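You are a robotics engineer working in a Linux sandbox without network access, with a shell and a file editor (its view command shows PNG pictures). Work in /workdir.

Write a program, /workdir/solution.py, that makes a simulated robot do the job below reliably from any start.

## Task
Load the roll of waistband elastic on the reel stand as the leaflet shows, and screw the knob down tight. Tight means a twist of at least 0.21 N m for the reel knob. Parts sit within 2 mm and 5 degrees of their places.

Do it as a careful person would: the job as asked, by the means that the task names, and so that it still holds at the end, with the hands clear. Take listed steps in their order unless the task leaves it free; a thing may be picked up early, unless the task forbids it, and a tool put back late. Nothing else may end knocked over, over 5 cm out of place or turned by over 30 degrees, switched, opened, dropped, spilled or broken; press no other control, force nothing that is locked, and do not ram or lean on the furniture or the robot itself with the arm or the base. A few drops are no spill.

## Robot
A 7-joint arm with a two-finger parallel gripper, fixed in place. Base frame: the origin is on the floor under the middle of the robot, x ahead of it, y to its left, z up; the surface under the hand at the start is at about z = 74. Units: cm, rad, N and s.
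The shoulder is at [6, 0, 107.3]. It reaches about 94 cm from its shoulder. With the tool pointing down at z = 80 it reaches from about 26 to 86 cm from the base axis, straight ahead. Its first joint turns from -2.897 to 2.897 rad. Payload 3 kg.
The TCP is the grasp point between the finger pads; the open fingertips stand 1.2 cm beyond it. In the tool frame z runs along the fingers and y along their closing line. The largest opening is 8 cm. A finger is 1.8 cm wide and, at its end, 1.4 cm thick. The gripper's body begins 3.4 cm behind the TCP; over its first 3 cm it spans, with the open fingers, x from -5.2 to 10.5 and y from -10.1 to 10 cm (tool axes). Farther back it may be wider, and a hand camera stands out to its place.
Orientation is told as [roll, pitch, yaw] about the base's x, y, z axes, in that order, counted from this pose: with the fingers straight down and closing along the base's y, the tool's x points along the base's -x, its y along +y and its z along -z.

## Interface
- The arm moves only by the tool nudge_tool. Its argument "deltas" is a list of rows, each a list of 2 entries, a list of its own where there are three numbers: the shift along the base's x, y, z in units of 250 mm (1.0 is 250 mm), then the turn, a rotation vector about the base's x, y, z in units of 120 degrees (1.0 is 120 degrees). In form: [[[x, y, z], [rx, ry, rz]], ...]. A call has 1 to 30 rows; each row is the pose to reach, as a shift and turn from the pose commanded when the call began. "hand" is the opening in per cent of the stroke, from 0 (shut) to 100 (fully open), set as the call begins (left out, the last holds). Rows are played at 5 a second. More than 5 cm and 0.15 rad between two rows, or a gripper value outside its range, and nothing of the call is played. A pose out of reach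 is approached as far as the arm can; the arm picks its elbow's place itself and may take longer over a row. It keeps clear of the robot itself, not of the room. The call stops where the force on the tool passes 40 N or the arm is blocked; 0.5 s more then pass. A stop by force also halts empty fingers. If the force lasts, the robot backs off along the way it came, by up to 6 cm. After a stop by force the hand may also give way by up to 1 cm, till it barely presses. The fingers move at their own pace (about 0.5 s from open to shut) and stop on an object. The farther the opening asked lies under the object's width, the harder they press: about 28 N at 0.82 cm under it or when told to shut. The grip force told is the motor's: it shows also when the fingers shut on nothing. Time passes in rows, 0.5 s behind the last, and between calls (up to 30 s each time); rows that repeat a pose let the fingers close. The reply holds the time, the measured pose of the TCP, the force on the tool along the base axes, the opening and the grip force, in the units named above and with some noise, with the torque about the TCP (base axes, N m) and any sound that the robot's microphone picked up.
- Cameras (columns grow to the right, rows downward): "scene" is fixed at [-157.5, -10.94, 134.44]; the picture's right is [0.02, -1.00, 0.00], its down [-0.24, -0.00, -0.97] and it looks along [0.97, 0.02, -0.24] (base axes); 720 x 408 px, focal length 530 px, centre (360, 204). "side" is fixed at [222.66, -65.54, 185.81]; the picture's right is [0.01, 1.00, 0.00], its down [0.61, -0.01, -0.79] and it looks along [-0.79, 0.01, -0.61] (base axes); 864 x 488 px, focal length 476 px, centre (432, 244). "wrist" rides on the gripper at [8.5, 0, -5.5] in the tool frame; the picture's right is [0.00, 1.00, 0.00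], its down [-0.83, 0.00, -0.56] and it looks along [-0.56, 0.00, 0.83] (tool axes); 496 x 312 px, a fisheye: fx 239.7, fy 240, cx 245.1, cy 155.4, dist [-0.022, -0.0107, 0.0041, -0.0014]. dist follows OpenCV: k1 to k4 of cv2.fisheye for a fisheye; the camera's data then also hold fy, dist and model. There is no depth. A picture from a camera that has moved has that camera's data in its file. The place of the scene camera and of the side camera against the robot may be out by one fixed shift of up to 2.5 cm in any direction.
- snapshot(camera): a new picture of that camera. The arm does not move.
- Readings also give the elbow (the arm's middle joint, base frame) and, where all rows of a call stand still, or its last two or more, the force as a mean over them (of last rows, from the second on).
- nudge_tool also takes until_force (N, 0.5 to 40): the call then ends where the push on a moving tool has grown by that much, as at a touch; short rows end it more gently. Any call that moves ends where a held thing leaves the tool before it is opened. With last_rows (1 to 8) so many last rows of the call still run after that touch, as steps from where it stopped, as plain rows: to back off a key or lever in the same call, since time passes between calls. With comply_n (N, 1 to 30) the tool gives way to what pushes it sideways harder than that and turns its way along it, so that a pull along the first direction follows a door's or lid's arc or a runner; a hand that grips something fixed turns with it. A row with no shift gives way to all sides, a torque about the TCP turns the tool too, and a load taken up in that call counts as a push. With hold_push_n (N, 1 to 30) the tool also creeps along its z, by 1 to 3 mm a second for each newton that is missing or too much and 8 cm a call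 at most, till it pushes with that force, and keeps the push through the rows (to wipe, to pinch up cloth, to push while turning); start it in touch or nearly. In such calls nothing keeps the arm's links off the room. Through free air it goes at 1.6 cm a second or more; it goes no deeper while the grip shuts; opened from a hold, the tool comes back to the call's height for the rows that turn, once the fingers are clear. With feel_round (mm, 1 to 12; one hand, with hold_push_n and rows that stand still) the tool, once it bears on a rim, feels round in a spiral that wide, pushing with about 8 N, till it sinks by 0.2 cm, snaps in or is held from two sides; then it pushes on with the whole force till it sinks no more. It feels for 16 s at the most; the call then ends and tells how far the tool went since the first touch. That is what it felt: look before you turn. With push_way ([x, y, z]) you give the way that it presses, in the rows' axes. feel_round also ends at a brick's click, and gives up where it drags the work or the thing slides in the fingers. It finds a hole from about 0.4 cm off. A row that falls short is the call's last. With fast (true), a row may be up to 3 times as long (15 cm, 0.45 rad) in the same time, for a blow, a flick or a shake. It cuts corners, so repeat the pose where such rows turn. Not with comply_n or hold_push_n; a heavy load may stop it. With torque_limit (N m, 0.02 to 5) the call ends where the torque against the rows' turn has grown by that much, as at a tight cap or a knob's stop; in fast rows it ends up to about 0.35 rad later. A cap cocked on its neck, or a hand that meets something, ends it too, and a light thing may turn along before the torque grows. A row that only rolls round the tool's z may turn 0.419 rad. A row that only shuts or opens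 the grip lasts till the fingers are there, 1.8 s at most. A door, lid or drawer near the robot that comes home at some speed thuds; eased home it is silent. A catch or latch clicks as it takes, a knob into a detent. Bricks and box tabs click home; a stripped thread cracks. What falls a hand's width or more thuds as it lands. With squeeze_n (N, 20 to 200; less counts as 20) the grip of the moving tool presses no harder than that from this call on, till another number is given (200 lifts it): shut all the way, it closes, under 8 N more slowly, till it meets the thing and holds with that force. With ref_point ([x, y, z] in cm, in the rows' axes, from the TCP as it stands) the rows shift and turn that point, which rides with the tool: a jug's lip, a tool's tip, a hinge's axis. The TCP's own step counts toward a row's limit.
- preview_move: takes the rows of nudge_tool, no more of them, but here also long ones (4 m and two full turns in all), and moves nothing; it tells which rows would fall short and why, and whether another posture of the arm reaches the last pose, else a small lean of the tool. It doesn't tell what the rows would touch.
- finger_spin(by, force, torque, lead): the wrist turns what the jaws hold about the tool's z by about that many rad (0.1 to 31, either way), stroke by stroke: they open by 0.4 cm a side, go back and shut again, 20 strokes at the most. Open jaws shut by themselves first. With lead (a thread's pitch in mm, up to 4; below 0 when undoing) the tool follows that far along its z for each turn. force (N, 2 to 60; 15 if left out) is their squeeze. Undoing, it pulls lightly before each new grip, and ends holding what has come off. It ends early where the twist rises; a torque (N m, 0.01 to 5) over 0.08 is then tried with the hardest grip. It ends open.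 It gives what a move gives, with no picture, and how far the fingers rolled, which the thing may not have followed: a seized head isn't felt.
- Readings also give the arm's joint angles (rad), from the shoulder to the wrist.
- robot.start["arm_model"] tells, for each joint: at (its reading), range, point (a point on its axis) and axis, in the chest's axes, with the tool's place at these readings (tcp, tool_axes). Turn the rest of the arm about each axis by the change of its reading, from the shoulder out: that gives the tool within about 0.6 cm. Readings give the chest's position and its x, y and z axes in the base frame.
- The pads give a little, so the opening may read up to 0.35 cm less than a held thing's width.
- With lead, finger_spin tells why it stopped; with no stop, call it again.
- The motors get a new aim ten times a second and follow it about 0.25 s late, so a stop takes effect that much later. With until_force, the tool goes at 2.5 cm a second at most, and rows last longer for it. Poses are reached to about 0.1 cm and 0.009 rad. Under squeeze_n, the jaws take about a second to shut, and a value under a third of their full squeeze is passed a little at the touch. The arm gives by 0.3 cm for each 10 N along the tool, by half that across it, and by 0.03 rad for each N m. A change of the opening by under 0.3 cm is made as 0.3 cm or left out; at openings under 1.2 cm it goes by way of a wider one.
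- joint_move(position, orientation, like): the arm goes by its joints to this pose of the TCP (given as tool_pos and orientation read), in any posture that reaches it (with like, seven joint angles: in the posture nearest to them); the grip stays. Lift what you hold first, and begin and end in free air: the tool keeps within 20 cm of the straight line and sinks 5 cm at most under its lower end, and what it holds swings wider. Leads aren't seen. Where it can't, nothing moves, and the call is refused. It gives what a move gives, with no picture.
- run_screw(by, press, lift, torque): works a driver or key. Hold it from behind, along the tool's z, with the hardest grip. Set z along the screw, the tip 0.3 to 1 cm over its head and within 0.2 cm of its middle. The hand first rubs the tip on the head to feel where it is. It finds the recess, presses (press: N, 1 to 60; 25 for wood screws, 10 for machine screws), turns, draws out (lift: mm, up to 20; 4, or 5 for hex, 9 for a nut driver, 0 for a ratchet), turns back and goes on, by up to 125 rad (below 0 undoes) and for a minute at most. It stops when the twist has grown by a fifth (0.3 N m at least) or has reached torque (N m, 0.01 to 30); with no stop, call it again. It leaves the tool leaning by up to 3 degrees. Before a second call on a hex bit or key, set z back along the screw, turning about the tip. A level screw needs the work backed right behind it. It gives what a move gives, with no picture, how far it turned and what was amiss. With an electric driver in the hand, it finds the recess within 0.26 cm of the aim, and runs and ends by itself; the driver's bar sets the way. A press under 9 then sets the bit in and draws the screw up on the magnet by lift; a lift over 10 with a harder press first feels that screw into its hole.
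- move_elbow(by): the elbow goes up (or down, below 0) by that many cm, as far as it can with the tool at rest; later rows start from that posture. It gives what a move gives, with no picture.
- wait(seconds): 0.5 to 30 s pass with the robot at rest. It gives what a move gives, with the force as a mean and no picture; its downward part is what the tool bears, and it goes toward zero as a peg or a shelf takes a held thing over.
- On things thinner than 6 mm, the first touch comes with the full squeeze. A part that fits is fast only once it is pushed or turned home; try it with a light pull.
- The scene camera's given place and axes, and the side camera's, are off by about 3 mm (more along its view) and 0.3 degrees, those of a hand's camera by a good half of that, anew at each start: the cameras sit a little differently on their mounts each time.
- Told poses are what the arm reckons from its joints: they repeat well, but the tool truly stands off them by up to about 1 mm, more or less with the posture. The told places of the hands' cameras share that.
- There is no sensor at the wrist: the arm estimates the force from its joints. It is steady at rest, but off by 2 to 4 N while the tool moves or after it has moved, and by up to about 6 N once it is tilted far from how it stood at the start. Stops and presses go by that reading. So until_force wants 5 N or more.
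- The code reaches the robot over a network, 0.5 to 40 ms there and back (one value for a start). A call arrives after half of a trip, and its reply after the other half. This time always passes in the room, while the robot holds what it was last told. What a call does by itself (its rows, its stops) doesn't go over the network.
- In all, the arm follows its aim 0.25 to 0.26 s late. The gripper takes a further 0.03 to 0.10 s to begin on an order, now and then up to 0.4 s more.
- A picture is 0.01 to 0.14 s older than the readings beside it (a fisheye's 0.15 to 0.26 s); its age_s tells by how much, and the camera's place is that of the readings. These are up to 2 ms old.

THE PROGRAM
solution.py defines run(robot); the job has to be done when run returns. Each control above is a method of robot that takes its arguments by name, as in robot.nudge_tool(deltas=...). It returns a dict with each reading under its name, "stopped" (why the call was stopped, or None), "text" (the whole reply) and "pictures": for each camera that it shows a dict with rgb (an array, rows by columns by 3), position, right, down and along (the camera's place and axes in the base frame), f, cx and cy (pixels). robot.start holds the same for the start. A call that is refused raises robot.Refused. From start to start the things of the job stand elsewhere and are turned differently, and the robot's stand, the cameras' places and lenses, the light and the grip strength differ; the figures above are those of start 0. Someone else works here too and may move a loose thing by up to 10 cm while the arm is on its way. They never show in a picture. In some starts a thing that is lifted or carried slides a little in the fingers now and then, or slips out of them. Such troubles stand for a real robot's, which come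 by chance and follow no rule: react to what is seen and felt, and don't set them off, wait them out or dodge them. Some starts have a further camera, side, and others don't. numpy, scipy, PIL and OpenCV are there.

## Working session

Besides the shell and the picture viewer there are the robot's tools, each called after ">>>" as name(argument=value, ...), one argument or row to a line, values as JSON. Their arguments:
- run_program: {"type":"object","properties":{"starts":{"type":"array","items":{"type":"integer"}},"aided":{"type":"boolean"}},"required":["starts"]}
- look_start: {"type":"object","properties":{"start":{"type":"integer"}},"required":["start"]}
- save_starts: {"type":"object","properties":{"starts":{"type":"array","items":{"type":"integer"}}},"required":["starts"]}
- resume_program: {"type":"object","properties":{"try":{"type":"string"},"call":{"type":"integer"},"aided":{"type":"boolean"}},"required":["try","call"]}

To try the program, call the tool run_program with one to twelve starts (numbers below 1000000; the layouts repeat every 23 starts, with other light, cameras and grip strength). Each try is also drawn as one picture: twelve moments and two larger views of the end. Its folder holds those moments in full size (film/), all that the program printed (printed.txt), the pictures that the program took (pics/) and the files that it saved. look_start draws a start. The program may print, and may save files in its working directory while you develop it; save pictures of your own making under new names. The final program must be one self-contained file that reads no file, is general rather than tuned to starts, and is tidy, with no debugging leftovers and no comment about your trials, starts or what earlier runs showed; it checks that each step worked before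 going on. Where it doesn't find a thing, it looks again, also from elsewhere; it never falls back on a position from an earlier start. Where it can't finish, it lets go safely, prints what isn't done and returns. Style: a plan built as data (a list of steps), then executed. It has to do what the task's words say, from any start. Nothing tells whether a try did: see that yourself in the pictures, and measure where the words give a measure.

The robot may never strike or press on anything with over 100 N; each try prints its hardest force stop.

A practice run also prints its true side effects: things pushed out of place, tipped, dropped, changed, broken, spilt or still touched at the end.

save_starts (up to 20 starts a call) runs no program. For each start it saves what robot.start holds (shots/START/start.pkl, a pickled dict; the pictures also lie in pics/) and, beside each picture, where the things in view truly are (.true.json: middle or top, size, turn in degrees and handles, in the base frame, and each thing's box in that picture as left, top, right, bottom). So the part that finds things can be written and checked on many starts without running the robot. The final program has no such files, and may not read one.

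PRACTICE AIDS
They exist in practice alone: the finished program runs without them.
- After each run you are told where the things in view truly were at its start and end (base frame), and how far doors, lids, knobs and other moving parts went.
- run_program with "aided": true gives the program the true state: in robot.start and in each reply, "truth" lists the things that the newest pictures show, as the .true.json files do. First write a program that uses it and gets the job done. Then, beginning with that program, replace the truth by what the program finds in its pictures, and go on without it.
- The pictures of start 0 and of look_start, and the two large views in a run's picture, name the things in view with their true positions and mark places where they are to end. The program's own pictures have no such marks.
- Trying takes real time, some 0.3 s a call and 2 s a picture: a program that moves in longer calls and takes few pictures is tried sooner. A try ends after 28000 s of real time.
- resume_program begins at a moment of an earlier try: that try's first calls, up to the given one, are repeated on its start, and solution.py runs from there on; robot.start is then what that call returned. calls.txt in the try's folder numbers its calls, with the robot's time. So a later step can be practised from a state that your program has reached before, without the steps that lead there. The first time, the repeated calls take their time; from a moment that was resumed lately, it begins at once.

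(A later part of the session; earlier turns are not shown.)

```bash
cd /workdir && md5sum solution.py final_v2.py; for s in 5 16; do echo "== $s"; grep -E "roll<|screw<" runs/059_start$s/log.txt | awk '/screw</{s=$0; sub(/.*STOP/,"",s); printf "\n[%s screw %s]\n", $1, substr(s,1,130); next} {m=$0; sub(/.*Mz /,"",m); split(m,a," "); printf "%s(%s) ", a[1], substr(a[3],1,4)}' | cut -c1-700; echo; grep "TRUE reel knob" runs/059_start$s/log.txt | tail -4; done
```

```text
91339f2558bef291eb7e793c0d540a90  solution.py
91339f2558bef291eb7e793c0d540a90  final_v2.py
== 5

[376.3 screw 376.3 screw<start_knob<fasten 0 {'by': 3.14, 'force': 15, 'torque': 0.25, 'lead': 1.25} [63.7, -24.57, 84.36] [-0.014, 0.0, -0.405]

[441.5 screw 441.5 screw<fasten<carry_out 0 {'by': 31.0, 'force': 15, 'torque': 0.25, 'lead': 1.25} [63.68, -24.57, 84.11] [-0.002, -0.005, -2.]

[504.8 screw 504.8 screw<fasten<carry_out 0 {'by': 31.0, 'force': 15, 'torque': 0.25, 'lead': 1.25} [63.67, -24.59, 83.71] [-0.007, -0.005, -2.]

[529.0 screw  the twist at the wrist rose to the torque asked for {'fingers rolled': 0.838, 'strokes': 2}]
-0.13(4.76) -0.12(4.76) -0.01(4.76) 0.01(4.76) -0.02(4.76) -0.07(4.76) -0.02(4.76) 0.0(4.76) -0.07(4.76) -0.09(4.76) -0.05(4.76) -0.02(4.76) -0.11(3.06) 0.27(3.06) 0.14(3.06) 0.2(3.06) 0.36(3.06) 0.35(3.06) 0.27(3.06) 0.37(3.06) 0.25(3.06) 0.41(3.06) 0.29(3.06) 0.27(3.06) 0.22(3.06) 0.15(3.06) 0.27(3.06) 0.49(3.06) 0.18(3.06) 0.42(3.06) 0.22(3.08) 0.24(3.08) 0.39(3.08) 0.28(3.1) 0.11(3.1) 0.3(3.12) 0.2(3.12) 0.23(3.12) 0.16(3.12) 0.18(3.14) 0.22(3.14) 0.11(3.14) 0.23(3.14) 0.32(3.14) 0.24(3.14) 0.18(3.14) 0.17(3.12) 0.18(3.12) 0.02(3.12) 0.05(3.12) -0.11(3.1) 
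[593.3 screw  the twist at the wrist rose to the torque asked for {'fingers rolled': 0.017, 'strokes': 2}]
0.04(4.78) 0.04(4.78) 0.03(4.78) -0.02(4.78) -0.05(4.78) -0.05(4.78) -0.06(4.78) 0.0(4.78) -0.01(4.78) 0.03(4.78) -0.09(4.78) -0.05(4.78) 0.29(3.12) 0.17(3.12) 0.17(3.14) 0.21(3.14) 0.13(3.14) 0.17(3.14) 0.17(3.14) 0.15(3.12) 0.07(3.12) 0.07(3.12) -0.02(3.12) 0.02(3.12) 0.1(3.1) -0.1(3.08) -0.07(3.08) 0.02(3.08) 0.11(3.06) 0.18(3.06) 0.29(3.06) 0.38(3.06) 0.37(3.06) 0.26(3.08) 0.3(3.08) 0.34(3.1) 0.35(3.1) 0.33(3.12) 0.27(3.12) 0.24(3.12) 0.24(3.12) 0.26(3.12) 0.25(3.14) 0.3(3.14) 0.23(3.14) 0.2(3.14) 0.22(3.14) 0.16(3.12) 0.17(3.12) 0.21(3.12) 0.2(3.12) 
[659.6 screw  the twist at the wrist rose to the torque asked for {'fingers rolled': 0.017, 'strokes': 2}]
0.0(4.88) -0.09(4.88) -0.02(4.88) -0.03(4.88) -0.03(4.88) -0.09(4.88) 0.01(4.88) -0.05(4.88) -0.02(4.88) -0.01(4.88) -0.03(4.88) -0.07(4.88) 0.26(3.12) 0.27(3.12) 0.18(3.12) 0.22(3.12) 0.11(3.14) 0.12(3.14) 0.19(3.14) 0.23(3.14) 0.27(3.14) 0.17(3.14) 0.02(3.12) 0.15(3.12) 0.09(3.12) 0.09(3.12) 0.02(3.1) -0.15(3.1) -0.03(3.08) -0.12(3.08) -0.21(3.06) 0.09(3.06) 0.25(3.06) 0.37(3.06) 0.49(3.06) 0.29(3.08) 0.36(3.08) 0.34(3.08) 0.37(3.1) 0.39(3.12) 0.32(3.12) 0.18(3.12) 0.26(3.12) 

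      TRUE reel knob [63.7, -24.6, 84.4] tilt 0 yaw -7.0 [83.3, 85.5] in hand [-0.16  0.01  0.72]
      TRUE reel knob [63.7, -24.6, 83.7] tilt 0 yaw -7.0 [82.6, 84.7] in hand [-0.12  0.    0.75]
      TRUE reel knob [63.7, -24.6, 83.3] tilt 0 yaw -139.0 [82.2, 84.3] 
      TRUE reel knob [63.7, -24.6, 83.0] tilt 0 yaw 41.0 [81.9, 84.0] 
== 16

[364.1 screw 364.1 screw<start_knob<fasten 0 {'by': 3.14, 'force': 15, 'torque': 0.25, 'lead': 1.25} [63.94, -20.16, 84.45] [-0.002, -0.009, -0]

[428.2 screw 428.2 screw<fasten<carry_out 0 {'by': 31.0, 'force': 15, 'torque': 0.25, 'lead': 1.25} [63.89, -20.19, 83.97] [0.005, -0.014, -2.6]

[491.4 screw 491.4 screw<fasten<carry_out 0 {'by': 31.0, 'force': 15, 'torque': 0.25, 'lead': 1.25} [63.87, -20.19, 83.53] [0.003, -0.005, -2.6]

[517.2 screw  the twist at the wrist rose to the torque asked for {'fingers rolled': 0.838, 'strokes': 2}]
0.11(4.77) 0.1(4.77) 0.06(4.77) 0.12(4.77) 0.07(4.77) 0.13(4.77) 0.08(4.77) 0.14(4.77) 0.04(4.77) 0.04(4.77) 0.02(4.77) 0.04(4.77) 0.33(3.06) 0.46(3.06) 0.55(3.06) 0.47(3.06) 0.32(3.06) 0.45(3.06) 0.41(3.06) 0.38(3.06) 0.3(3.06) 0.24(3.06) 0.52(3.06) 0.33(3.06) 0.15(3.07) 0.43(3.09) 0.46(3.1) 0.1(3.1) 0.22(3.1) 0.29(3.12) 0.11(3.14) 0.03(3.14) 0.14(3.14) 0.18(3.14) 0.09(3.14) 0.15(3.14) 0.09(3.14) -0.17(3.14) -0.09(3.14) -0.01(3.14) -0.05(3.14) -0.1(3.12) -0.15(3.1) -0.11(3.1) -0.18(3.09) -0.09(3.07) -0.1(3.07) 0.13(3.06) 0.33(3.06) 0.35(3.06) 0.36(3.06) 
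[582.7 screw  the twist at the wrist rose to the torque asked for {'fingers rolled': 0.017, 'strokes': 2}]
-0.02(4.77) -0.07(4.77) -0.12(4.77) -0.14(4.77) -0.13(4.77) -0.12(4.77) -0.09(4.77) -0.08(4.77) -0.05(4.77) -0.07(4.77) -0.04(4.77) 0.02(4.77) 0.28(3.14) 0.27(3.14) 0.14(3.14) 0.05(3.14) 0.07(3.14) 0.08(3.12) -0.01(3.1) -0.06(3.1) -0.02(3.09) 0.05(3.07) 0.08(3.07) 0.15(3.06) 0.32(3.06) 0.4(3.06) 0.38(3.06) 0.29(3.07) 0.36(3.07) 0.37(3.09) 0.04(3.1) 0.04(3.1) 0.14(3.12) 0.22(3.12) 0.16(3.14) 0.15(3.14) 0.07(3.14) -0.1(3.14) -0.01(3.14) 0.07(3.14) -0.06(3.14) 0.04(3.14) 0.0(3.14) -0.1(3.14) 0.0(3.12) 0.01(3.1) 0.08(3.1) 0.0(3.1) -0.01(3.09) -0.06(3.07) 0.01(3.06) 
[649.0 screw  the twist at the wrist rose to the torque asked for {'fingers rolled': 0.017, 'strokes': 2}]
0.13(4.77) 0.03(4.77) -0.03(4.77) -0.01(4.77) 0.02(4.77) 0.03(4.77) 0.07(4.77) 0.06(4.77) 0.13(4.77) 0.13(4.77) 0.05(4.77) 0.04(4.77) 0.19(3.14) 0.15(3.14) 0.17(3.14) -0.02(3.14) 0.04(3.14) 0.03(3.14) 0.12(3.12) 0.03(3.1) 0.11(3.1) 0.05(3.1) 0.08(3.09) 0.1(3.07) -0.02(3.06) 0.33(3.06) 0.42(3.06) 0.49(3.06) 0.43(3.07) 0.18(3.07) 0.24(3.09) 0.38(3.1) 0.37(3.1) 0.27(3.1) 0.34(3.12) 0.29(3.14) 0.11(3.14) 0.2(3.14) 0.2(3.14) 0.11(3.14) 0.24(3.14) 0.16(3.14) 0.1(3.14) 0.12(3.14) 0.09(3.14) 0.05(3.14) -0.05(3.12) -0.09(3.1) -0.1(3.1) -0.08(3.09) -0.11(3.07) 
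[715.4 screw  the twist at the wrist rose to the torque asked for {'fingers rolled': 0.017, 'strokes': 2}]
0.1(4.77) 0.1(4.77) 0.06(4.77) 0.02(4.77) 0.08(4.77) 0.05(4.77) 0.0(4.77) -0.08(4.77) -0.1(4.77) -0.1(4.77) -0.07(4.77) -0.14(4.77) 0.14(3.14) 0.09(3.14) -0.03(3.14) 0.13(3.14) -0.08(3.14) -0.01(3.14) -0.09(3.14) -0.05(3.12) -0.02(3.12) -0.01(3.1) -0.06(3.09) -0.07(3.09) -0.1(3.07) -0.04(3.06) 0.13(3.06) 0.18(3.06) 0.16(3.06) 0.26(3.06) 0.31(3.07) 0.3(3.07) 0.14(3.09) 0.03(3.1) 0.25(3.1) 0.21(3.12) 0.17(3.12) 0.08(3.14) 0.01(3.14) 0.16(3.14) 0.22(3.14) 0.06(3.14) 0.12(3.14) -0.01(3.14) 0.06(3.14) 0.07(3.14) 0.09(3.12) 0.06(3.1) 0.01(3.1) 0.04(3.09) -0.05(3.09) 
[781.7 screw  the twist at the wrist rose to the torque asked for {'fingers rolled': 0.017, 'strokes': 2}]
-0.2(4.8) -0.15(4.8) -0.14(4.8) -0.15(4.8) -0.17(4.8) -0.21(4.8) -0.24(4.8) -0.2(4.8) -0.19(4.8) -0.26(4.8) -0.13(4.8) -0.09(4.8) 0.08(3.14) 0.13(3.14) 0.06(3.14) 0.1(3.14) -0.09(3.14) 0.11(3.14) -0.06(3.14) 0.05(3.14) -0.05(3.14) -0.17(3.12) -0.02(3.1) -0.07(3.1) -0.14(3.09) -0.16(3.07) -0.19(3.07) -0.1(3.06) 0.16(3.06) 0.26(3.06) 0.34(3.06) 0.18(3.07) 0.16(3.07) 0.38(3.09) 0.36(3.09) 0.21(3.1) 0.24(3.1) 0.19(3.12) 0.2(3.14) 

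      TRUE reel knob [63.8, -20.3, 84.4] tilt 0 yaw 92.0 [83.3, 85.4] in hand [-0.11 -0.09  0.75]
      TRUE reel knob [63.9, -20.2, 83.7] tilt 0 yaw 90.0 [82.6, 84.7] in hand [-0.17 -0.06  0.81]
      TRUE reel knob [63.9, -20.2, 83.3] tilt 0 yaw -45.0 [82.2, 84.3] 
      TRUE reel knob [63.9, -20.2, 83.0] tilt 0 yaw 135.0 [81.9, 84.0] 
```

>>> run_program(
  starts=[3024,3025,3026,3027],
)

```text
start 3024: the program ran to its end; ended at 428 s after 181 calls; force stops 0; side effects: none; picture: runs/060_start3024/film.png
truly, at the start (base frame, cm): reel stand middle [64.1, -35.9, 78.4], turned -92.0 degrees; lower flange middle [51.5, -7.1, 76.1], turned -151.0 degrees; reel core middle [53.5, -51.0, 76.0], turned -90.0 degrees; elastic roll middle [72.5, -58.0, 76.0], turned -85.0 degrees; upper flange middle [70.5, -12.8, 75.8], turned -90.0 degrees; reel knob middle [53.6, -57.5, 75.8], turned 78.0 degrees
truly, at the end (base frame, cm): reel stand middle [64.1, -35.9, 78.4], turned -92.0 degrees; lower flange middle [64.1, -35.9, 78.3], turned -173.0 degrees; reel core middle [64.1, -35.8, 78.5], turned -84.0 degrees; elastic roll middle [64.1, -35.9, 78.5], turned -76.0 degrees; upper flange middle [64.1, -35.9, 80.8], turned -111.0 degrees; reel knob middle [64.1, -35.9, 82.9], turned 66.0 degrees; flange board middle [62.5, -12.8, 74.4], turned -90.0 degrees; elastic board middle [61.0, -54.5, 74.4], turned -90.0 degrees; leaflet middle [89.5, -34.5, 87.3], turned -90.0 degrees
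Done: bring the hand forward.
Done: find the parts.
Done: check the hand camera.
Done: measure the stand.
Done: put the lower flange on the spindle.
Trying again: the reel core is not in the jaws.
Done: put the core over its hub.
Done: put the roll over the core.
Done: centre the roll.
Done: put the upper flange on.
The knob takes a twist of 0.44 N m.
Done: screw the knob down tight.
Done: take the hand clear and check the reel.

start 3025: the program ran to its end; ended at 410 s after 180 calls; force stops 0; side effects: none; picture: runs/060_start3025/film.png
truly, at the start (base frame, cm): reel stand middle [62.5, -28.5, 78.4], turned -83.0 degrees; lower flange middle [53.1, -1.4, 76.1], turned -80.0 degrees; reel core middle [53.2, -43.1, 76.0], turned 79.0 degrees; elastic roll middle [68.4, -57.3, 76.0], turned 97.0 degrees; upper flange middle [70.5, -9.5, 75.8], turned -90.0 degrees; reel knob middle [56.7, -53.3, 75.8], turned -54.0 degrees; flange board middle [62.5, -9.5, 74.4], turned -90.0 degrees
truly, at the end (base frame, cm): reel stand middle [62.5, -28.5, 78.4], turned -83.0 degrees; lower flange middle [62.4, -28.5, 78.3], turned -105.0 degrees; reel core middle [62.4, -28.6, 78.5], turned 99.0 degrees; elastic roll middle [62.4, -28.6, 78.5], turned 114.0 degrees; upper flange middle [62.4, -28.6, 80.8], turned -109.0 degrees; reel knob middle [62.5, -28.5, 82.9], turned -72.0 degrees; flange board middle [62.5, -9.5, 74.4], turned -90.0 degrees; elastic board middle [61.0, -49.5, 74.4], turned -90.0 degrees; leaflet middle [89.5, -29.5, 87.3], turned -90.0 degrees
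Done: bring the hand forward.
Done: find the parts.
Done: check the hand camera.
Done: measure the stand.
Done: put the lower flange on the spindle.
Done: put the core over its hub.
Done: put the roll over the core.
Done: centre the roll.
Done: put the upper flange on.
The knob takes a twist of 0.32 N m.
Done: screw the knob down tight.
Done: take the hand clear and check the reel.

start 3026: the program ran to its end; ended at 408 s after 174 calls; force stops 0; side effects: none; picture: runs/060_start3026/film.png
truly, at the start (base frame, cm): reel stand middle [64.8, -40.4, 78.4], turned -168.0 degrees; lower flange middle [54.5, -19.5, 76.1], turned -90.0 degrees; reel core middle [53.8, -55.6, 76.0], turned -90.0 degrees; elastic roll middle [70.4, -61.2, 76.0], turned -58.0 degrees; upper flange middle [70.5, -19.5, 75.8], turned -90.0 degrees; reel knob middle [55.3, -63.7, 75.8], turned -53.0 degrees
truly, at the end (base frame, cm): reel stand middle [64.5, -40.5, 78.4], turned -170.0 degrees; lower flange middle [64.4, -40.5, 78.3], turned -105.0 degrees; reel core middle [64.4, -40.5, 78.5], turned -79.0 degrees; elastic roll middle [64.5, -40.5, 78.5], turned -52.0 degrees; upper flange middle [64.4, -40.5, 80.8], turned -111.0 degrees; reel knob middle [64.5, -40.5, 82.9], turned -80.0 degrees; flange board middle [62.5, -19.5, 74.4], turned -90.0 degrees; elastic board middle [61.2, -59.2, 74.4], turned -90.0 degrees; leaflet middle [89.5, -39.5, 87.3], turned -90.0 degrees
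truly, parts that move: pink gift box right side turns from 90 (shut) to 0 (open) degrees: 0 at the start, 0 to 0 on the way, 0 at the end
Done: bring the hand forward.
Done: find the parts.
Done: check the hand camera.
Done: measure the stand.
Done: put the lower flange on the spindle.
Done: put the core over its hub.
Done: put the roll over the core.
Done: centre the roll.
Done: put the upper flange on.
The knob takes a twist of 0.34 N m.
Done: screw the knob down tight.
Done: take the hand clear and check the reel.

start 3027: the program ran to its end; ended at 459 s after 220 calls; force stops 0; side effects: none; picture: runs/060_start3027/film.png
truly, at the start (base frame, cm): reel stand middle [62.6, -39.2, 78.4], turned -102.0 degrees; lower flange middle [50.8, -20.7, 76.1], turned -171.0 degrees; reel core middle [53.5, -56.0, 76.0], turned -90.0 degrees; elastic roll middle [71.4, -56.1, 76.0], turned 82.0 degrees; upper flange middle [70.5, -19.5, 75.8], turned -90.0 degrees; reel knob middle [53.5, -64.0, 75.8], turned -90.0 degrees
truly, at the end (base frame, cm): reel stand middle [62.6, -39.2, 78.4], turned -104.0 degrees; lower flange middle [62.5, -39.3, 78.3], turned 177.0 degrees; reel core middle [62.5, -39.3, 78.5], turned -78.0 degrees; elastic roll middle [62.5, -39.3, 78.5], turned 84.0 degrees; upper flange middle [62.5, -39.3, 80.8], turned -111.0 degrees; reel knob middle [62.6, -39.2, 82.9], turned -116.0 degrees; flange board middle [62.5, -19.5, 74.4], turned -90.0 degrees; elastic board middle [61.0, -59.5, 74.4], turned -90.0 degrees; leaflet middle [89.5, -39.5, 87.3], turned -90.0 degrees
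Done: bring the hand forward.
Done: find the parts.
Done: check the hand camera.
Done: measure the stand.
Done: put the lower flange on the spindle.
Done: put the core over its hub.
Trying again: the elastic roll is not in the jaws.
Done: put the roll over the core.
Done: centre the roll.
Done: put the upper flange on.
The knob takes a twist of 0.44 N m.
Done: screw the knob down tight.
Done: take the hand clear and check the reel.
```

```bash
cd /workdir; for d in runs/059_* runs/060_*; do echo $d $(stat -c %y $d/solution.py | cut -c12-19) $(stat -c %y $d/pics/000_wrist.png | cut -c12-19) $(stat -c %y $d/film.png | cut -c12-19); done; uptime; ls runs/060_start3024/film | tail -4
```

```text
runs/059_start16 00:11:42 00:00:00 00:00:00
runs/059_start5 00:11:42 00:00:00 00:00:00
runs/060_start3024 01:19:56 00:00:00 00:00:00
runs/060_start3025 01:19:55 00:00:00 00:00:00
runs/060_start3026 01:19:56 00:00:00 00:00:00
runs/060_start3027 01:19:57 00:00:00 00:00:00
 02:06:11 up 23:39,  0 users,  load average: 0.00, 0.03, 0.00
08_179s.png
09_215s.png
10_315s.png
11_428s.png
```

View /workdir/runs/060_start3027/film.png

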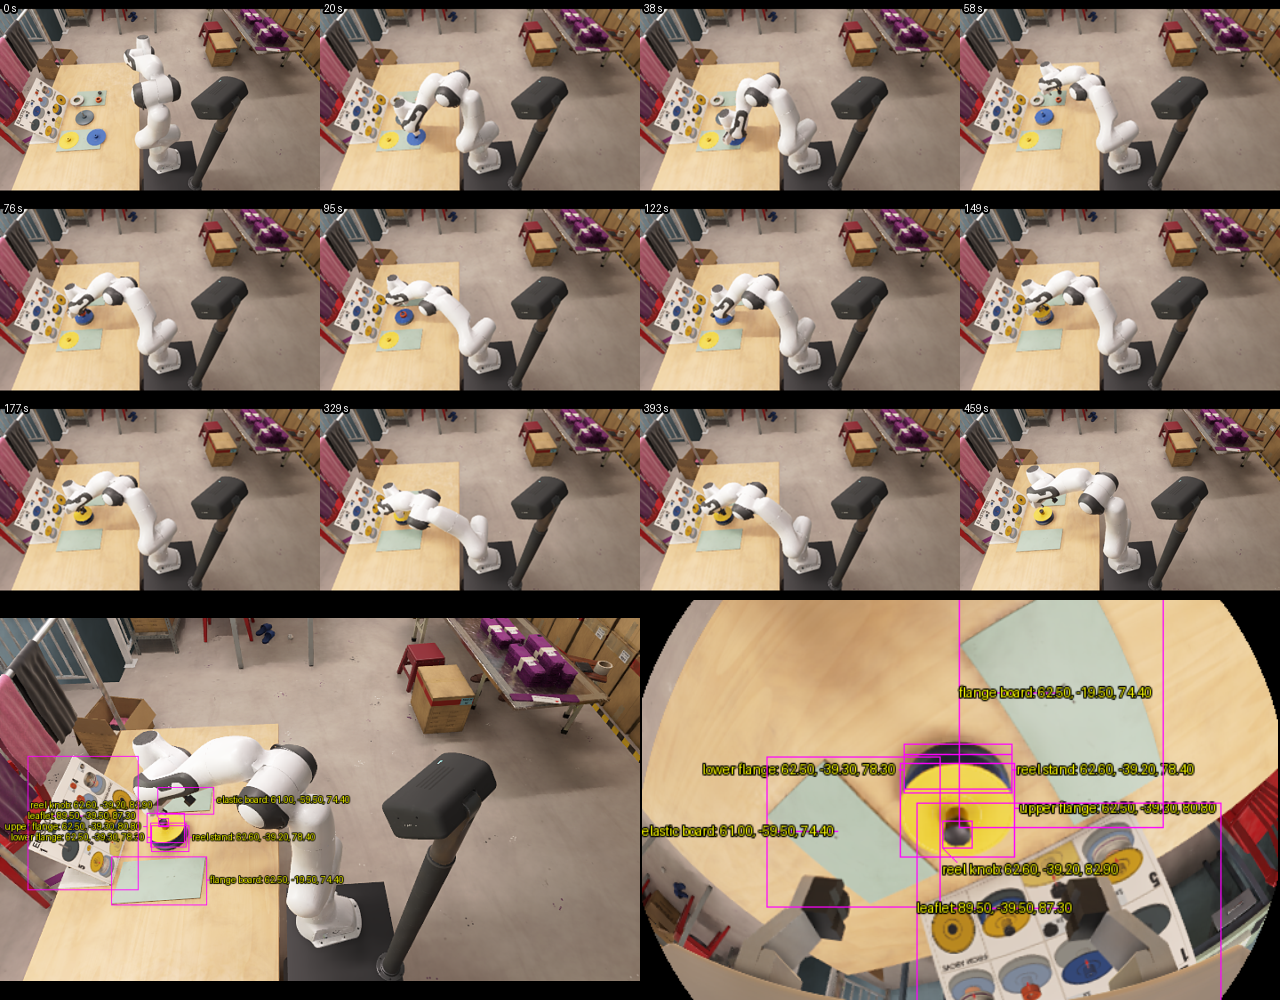

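>>> run_program(
  starts=[3028,3030,3037,3042,3045,3046],
)

```text
start 3028: the program ran to its end; ended at 404 s after 177 calls; force stops 0; side effects: none; picture: runs/061_start3028/film.png
truly, at the start (base frame, cm): reel stand middle [58.4, -32.7, 78.4], turned -89.0 degrees; lower flange middle [51.6, -5.5, 76.0], turned -24.0 degrees; reel core middle [56.3, -49.8, 76.0], turned -98.0 degrees; elastic roll middle [67.1, -61.7, 76.0], turned -133.0 degrees; upper flange middle [70.5, -11.5, 75.8], turned -5.0 degrees; reel knob middle [63.5, -47.5, 75.8], turned -129.0 degrees; flange board middle [62.5, -14.5, 74.4], turned -90.0 degrees
truly, at the end (base frame, cm): reel stand middle [58.4, -32.7, 78.4], turned -89.0 degrees; lower flange middle [58.4, -32.7, 78.3], turned -49.0 degrees; reel core middle [58.4, -32.7, 78.5], turned -79.0 degrees; elastic roll middle [58.4, -32.7, 78.5], turned -124.0 degrees; upper flange middle [58.4, -32.7, 80.8], turned -28.0 degrees; reel knob middle [58.4, -32.7, 82.9], turned -163.0 degrees; flange board middle [62.5, -14.5, 74.4], turned -90.0 degrees; elastic board middle [63.2, -54.3, 74.4], turned -98.0 degrees; leaflet middle [89.5, -34.5, 87.3], turned -90.0 degrees
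Done: bring the hand forward.
Done: find the parts.
Done: check the hand camera.
Done: measure the stand.
Done: put the lower flange on the spindle.
Trying again: the reel core is no longer where it was.
Done: put the core over its hub.
Done: put the roll over the core.
Done: centre the roll.
Done: put the upper flange on.
The knob takes a twist of 0.31 N m.
Done: screw the knob down tight.
Done: take the hand clear and check the reel.

start 3030: the program ran to its end; ended at 407 s after 170 calls; force stops 0; side effects: none; picture: runs/061_start3030/film.png
truly, at the start (base frame, cm): reel stand middle [61.3, -29.7, 78.4], turned -150.0 degrees; lower flange middle [51.3, -3.6, 76.1], turned -167.0 degrees; reel core middle [53.5, -46.0, 76.0], turned -90.0 degrees; elastic roll middle [65.5, -54.6, 76.0], turned -78.0 degrees; upper flange middle [70.5, -9.5, 75.8], turned -90.0 degrees; reel knob middle [53.5, -54.0, 75.8], turned -90.0 degrees; elastic board middle [61.0, -49.5, 74.4], turned -90.0 degrees
truly, at the end (base frame, cm): reel stand middle [61.3, -29.7, 78.4], turned -150.0 degrees; lower flange middle [61.3, -29.7, 78.3], turned 168.0 degrees; reel core middle [61.3, -29.6, 78.5], turned -74.0 degrees; elastic roll middle [61.3, -29.6, 78.5], turned -64.0 degrees; upper flange middle [61.3, -29.7, 80.8], turned -111.0 degrees; reel knob middle [61.3, -29.7, 82.9], turned -130.0 degrees; flange board middle [62.5, -9.5, 74.4], turned -90.0 degrees; elastic board middle [61.0, -49.5, 74.4], turned -90.0 degrees; leaflet middle [89.5, -29.5, 87.3], turned -90.0 degrees
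Done: bring the hand forward.
Done: find the parts.
Done: check the hand camera.
Done: measure the stand.
Done: put the lower flange on the spindle.
Done: put the core over its hub.
Done: put the roll over the core.
Done: centre the roll.
Done: put the upper flange on.
The knob takes a twist of 0.35 N m.
Done: screw the knob down tight.
Done: take the hand clear and check the reel.

start 3037: the program ran to its end; ended at 403 s after 183 calls; force stops 0; side effects: none; picture: runs/061_start3037/film.png
truly, at the start (base frame, cm): reel stand middle [24.4, 69.8, 78.4], turned 0.0 degrees; lower flange middle [-2.5, 60.8, 76.1], turned 42.0 degrees; reel core middle [39.3, 67.0, 76.0], turned 121.0 degrees; elastic roll middle [41.2, 80.5, 76.0], turned 25.0 degrees; upper flange middle [4.5, 80.5, 75.8], turned 0.0 degrees; reel knob middle [47.6, 65.9, 75.8], turned -177.0 degrees
truly, at the end (base frame, cm): reel stand middle [24.4, 69.8, 78.4], turned 0.0 degrees; lower flange middle [24.4, 69.8, 78.3], turned 20.0 degrees; reel core middle [24.4, 69.8, 78.5], turned 132.0 degrees; elastic roll middle [24.4, 69.8, 78.5], turned 33.0 degrees; upper flange middle [24.4, 69.8, 80.8], turned -17.0 degrees; reel knob middle [24.4, 69.8, 82.9], turned 168.0 degrees; flange board middle [4.5, 72.5, 74.4], turned 0.0 degrees; elastic board middle [44.5, 71.0, 74.4], turned 0.0 degrees
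Done: bring the hand forward.
Done: find the parts.
Done: check the hand camera.
Done: measure the stand.
Trying again: the lower flange is not in the jaws.
Done: put the lower flange on the spindle.
Done: put the core over its hub.
Done: put the roll over the core.
Done: centre the roll.
Done: put the upper flange on.
The knob takes a twist of 0.40 N m.
Done: screw the knob down tight.
Done: take the hand clear and check the reel.

start 3042: the program ran to its end; ended at 464 s after 191 calls; force stops 0; side effects: none; picture: runs/061_start3042/film.png
truly, at the start (base frame, cm): reel stand middle [30.0, 67.7, 78.4], turned -11.0 degrees; lower flange middle [9.5, 59.5, 76.1], turned 0.0 degrees; reel core middle [46.0, 59.7, 76.0], turned -49.0 degrees; elastic roll middle [57.0, 71.6, 76.0], turned 168.0 degrees; upper flange middle [9.5, 75.5, 75.8], turned 0.0 degrees; reel knob middle [54.0, 58.5, 75.8], turned 0.0 degrees; elastic board middle [49.5, 66.0, 74.4], turned 0.0 degrees
truly, at the end (base frame, cm): reel stand middle [30.0, 67.6, 78.4], turned -12.0 degrees; lower flange middle [30.0, 67.6, 78.3], turned -13.0 degrees; reel core middle [30.0, 67.6, 78.5], turned -37.0 degrees; elastic roll middle [30.0, 67.6, 78.5], turned -179.0 degrees; upper flange middle [30.0, 67.5, 80.8], turned -15.0 degrees; reel knob middle [30.0, 67.6, 82.9], turned -26.0 degrees; flange board middle [9.5, 67.5, 74.4], turned 0.0 degrees; elastic board middle [49.5, 66.0, 74.4], turned 0.0 degrees
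Done: bring the hand forward.
Done: find the parts.
Done: check the hand camera.
Done: measure the stand.
Done: put the lower flange on the spindle.
Trying again: the reel core is not in the jaws.
Done: put the core over its hub.
Trying again: the elastic roll is not in the jaws.
Done: put the roll over the core.
Done: centre the roll.
Trying again: the upper flange is no longer where it was.
Trying again: the upper flange is not in the jaws.
Done: put the upper flange on.
The knob takes a twist of 0.51 N m.
Done: screw the knob down tight.
Done: take the hand clear and check the reel.

start 3045: the program ran to its end; ended at 433 s after 204 calls; force stops 0; side effects: none; picture: runs/061_start3045/film.png
truly, at the start (base frame, cm): reel stand middle [24.0, 61.3, 78.4], turned -168.0 degrees; lower flange middle [-2.2, 56.2, 76.1], turned 68.0 degrees; reel core middle [40.8, 60.4, 76.0], turned -4.0 degrees; elastic roll middle [53.1, 73.3, 76.0], turned -6.0 degrees; upper flange middle [4.5, 75.5, 75.8], turned 0.0 degrees; reel knob middle [40.7, 68.2, 75.8], turned -10.0 degrees; flange board middle [4.5, 67.5, 74.4], turned 0.0 degrees
truly, at the end (base frame, cm): reel stand middle [24.0, 61.3, 78.4], turned -168.0 degrees; lower flange middle [24.0, 61.3, 78.3], turned 53.0 degrees; reel core middle [24.0, 61.3, 78.5], turned 9.0 degrees; elastic roll middle [24.0, 61.2, 78.5], turned 10.0 degrees; upper flange middle [24.0, 61.3, 80.8], turned -19.0 degrees; reel knob middle [24.0, 61.3, 82.9], turned -35.0 degrees; flange board middle [4.5, 67.5, 74.4], turned 0.0 degrees; elastic board middle [44.8, 67.7, 74.4], turned -4.0 degrees
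Done: bring the hand forward.
Done: find the parts.
Done: check the hand camera.
Done: measure the stand.
Trying again: the lower flange is not in the jaws.
Trying again: the lower flange is not in the jaws.
Done: put the lower flange on the spindle.
Done: put the core over its hub.
Done: put the roll over the core.
Done: centre the roll.
Done: put the upper flange on.
The knob takes a twist of 0.31 N m.
Done: screw the knob down tight.
Done: take the hand clear and check the reel.

start 3046: the program ran to its end; ended at 388 s after 169 calls; force stops 0; side effects: none; picture: runs/061_start3046/film.png
truly, at the start (base frame, cm): reel stand middle [23.4, 74.8, 78.4], turned -10.0 degrees; lower flange middle [2.5, 61.8, 76.1], turned 145.0 degrees; reel core middle [38.6, 63.4, 76.0], turned 165.0 degrees; elastic roll middle [50.6, 74.5, 76.0], turned -27.0 degrees; upper flange middle [3.5, 80.5, 75.8], turned 1.0 degrees; reel knob middle [49.0, 63.5, 75.8], turned 0.0 degrees
truly, at the end (base frame, cm): reel stand middle [23.4, 74.8, 78.4], turned -10.0 degrees; lower flange middle [23.4, 74.9, 78.3], turned 128.0 degrees; reel core middle [23.4, 74.8, 78.5], turned 179.0 degrees; elastic roll middle [23.4, 74.8, 78.5], turned -11.0 degrees; upper flange middle [23.4, 74.9, 80.8], turned -15.0 degrees; reel knob middle [23.4, 74.8, 82.9], turned -20.0 degrees; flange board middle [3.6, 72.5, 74.4], turned 1.0 degrees; elastic board middle [44.5, 71.0, 74.4], turned 0.0 degrees
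Done: bring the hand forward.
Done: find the parts.
Done: check the hand camera.
Done: measure the stand.
Done: put the lower flange on the spindle.
Done: put the core over its hub.
Done: put the roll over the core.
Done: centre the roll.
Done: put the upper flange on.
The knob takes a twist of 0.37 N m.
Done: screw the knob down tight.
Done: take the hand clear and check the reel.
```

```bash
cd /workdir; md5sum solution.py final_v2.py runs/061_start*/solution.py
```

```text
91339f2558bef291eb7e793c0d540a90  solution.py
91339f2558bef291eb7e793c0d540a90  final_v2.py
91339f2558bef291eb7e793c0d540a90  runs/061_start3028/solution.py
91339f2558bef291eb7e793c0d540a90  runs/061_start3030/solution.py
91339f2558bef291eb7e793c0d540a90  runs/061_start3037/solution.py
91339f2558bef291eb7e793c0d540a90  runs/061_start3042/solution.py
91339f2558bef291eb7e793c0d540a90  runs/061_start3045/solution.py
91339f2558bef291eb7e793c0d540a90  runs/061_start3046/solution.py
```

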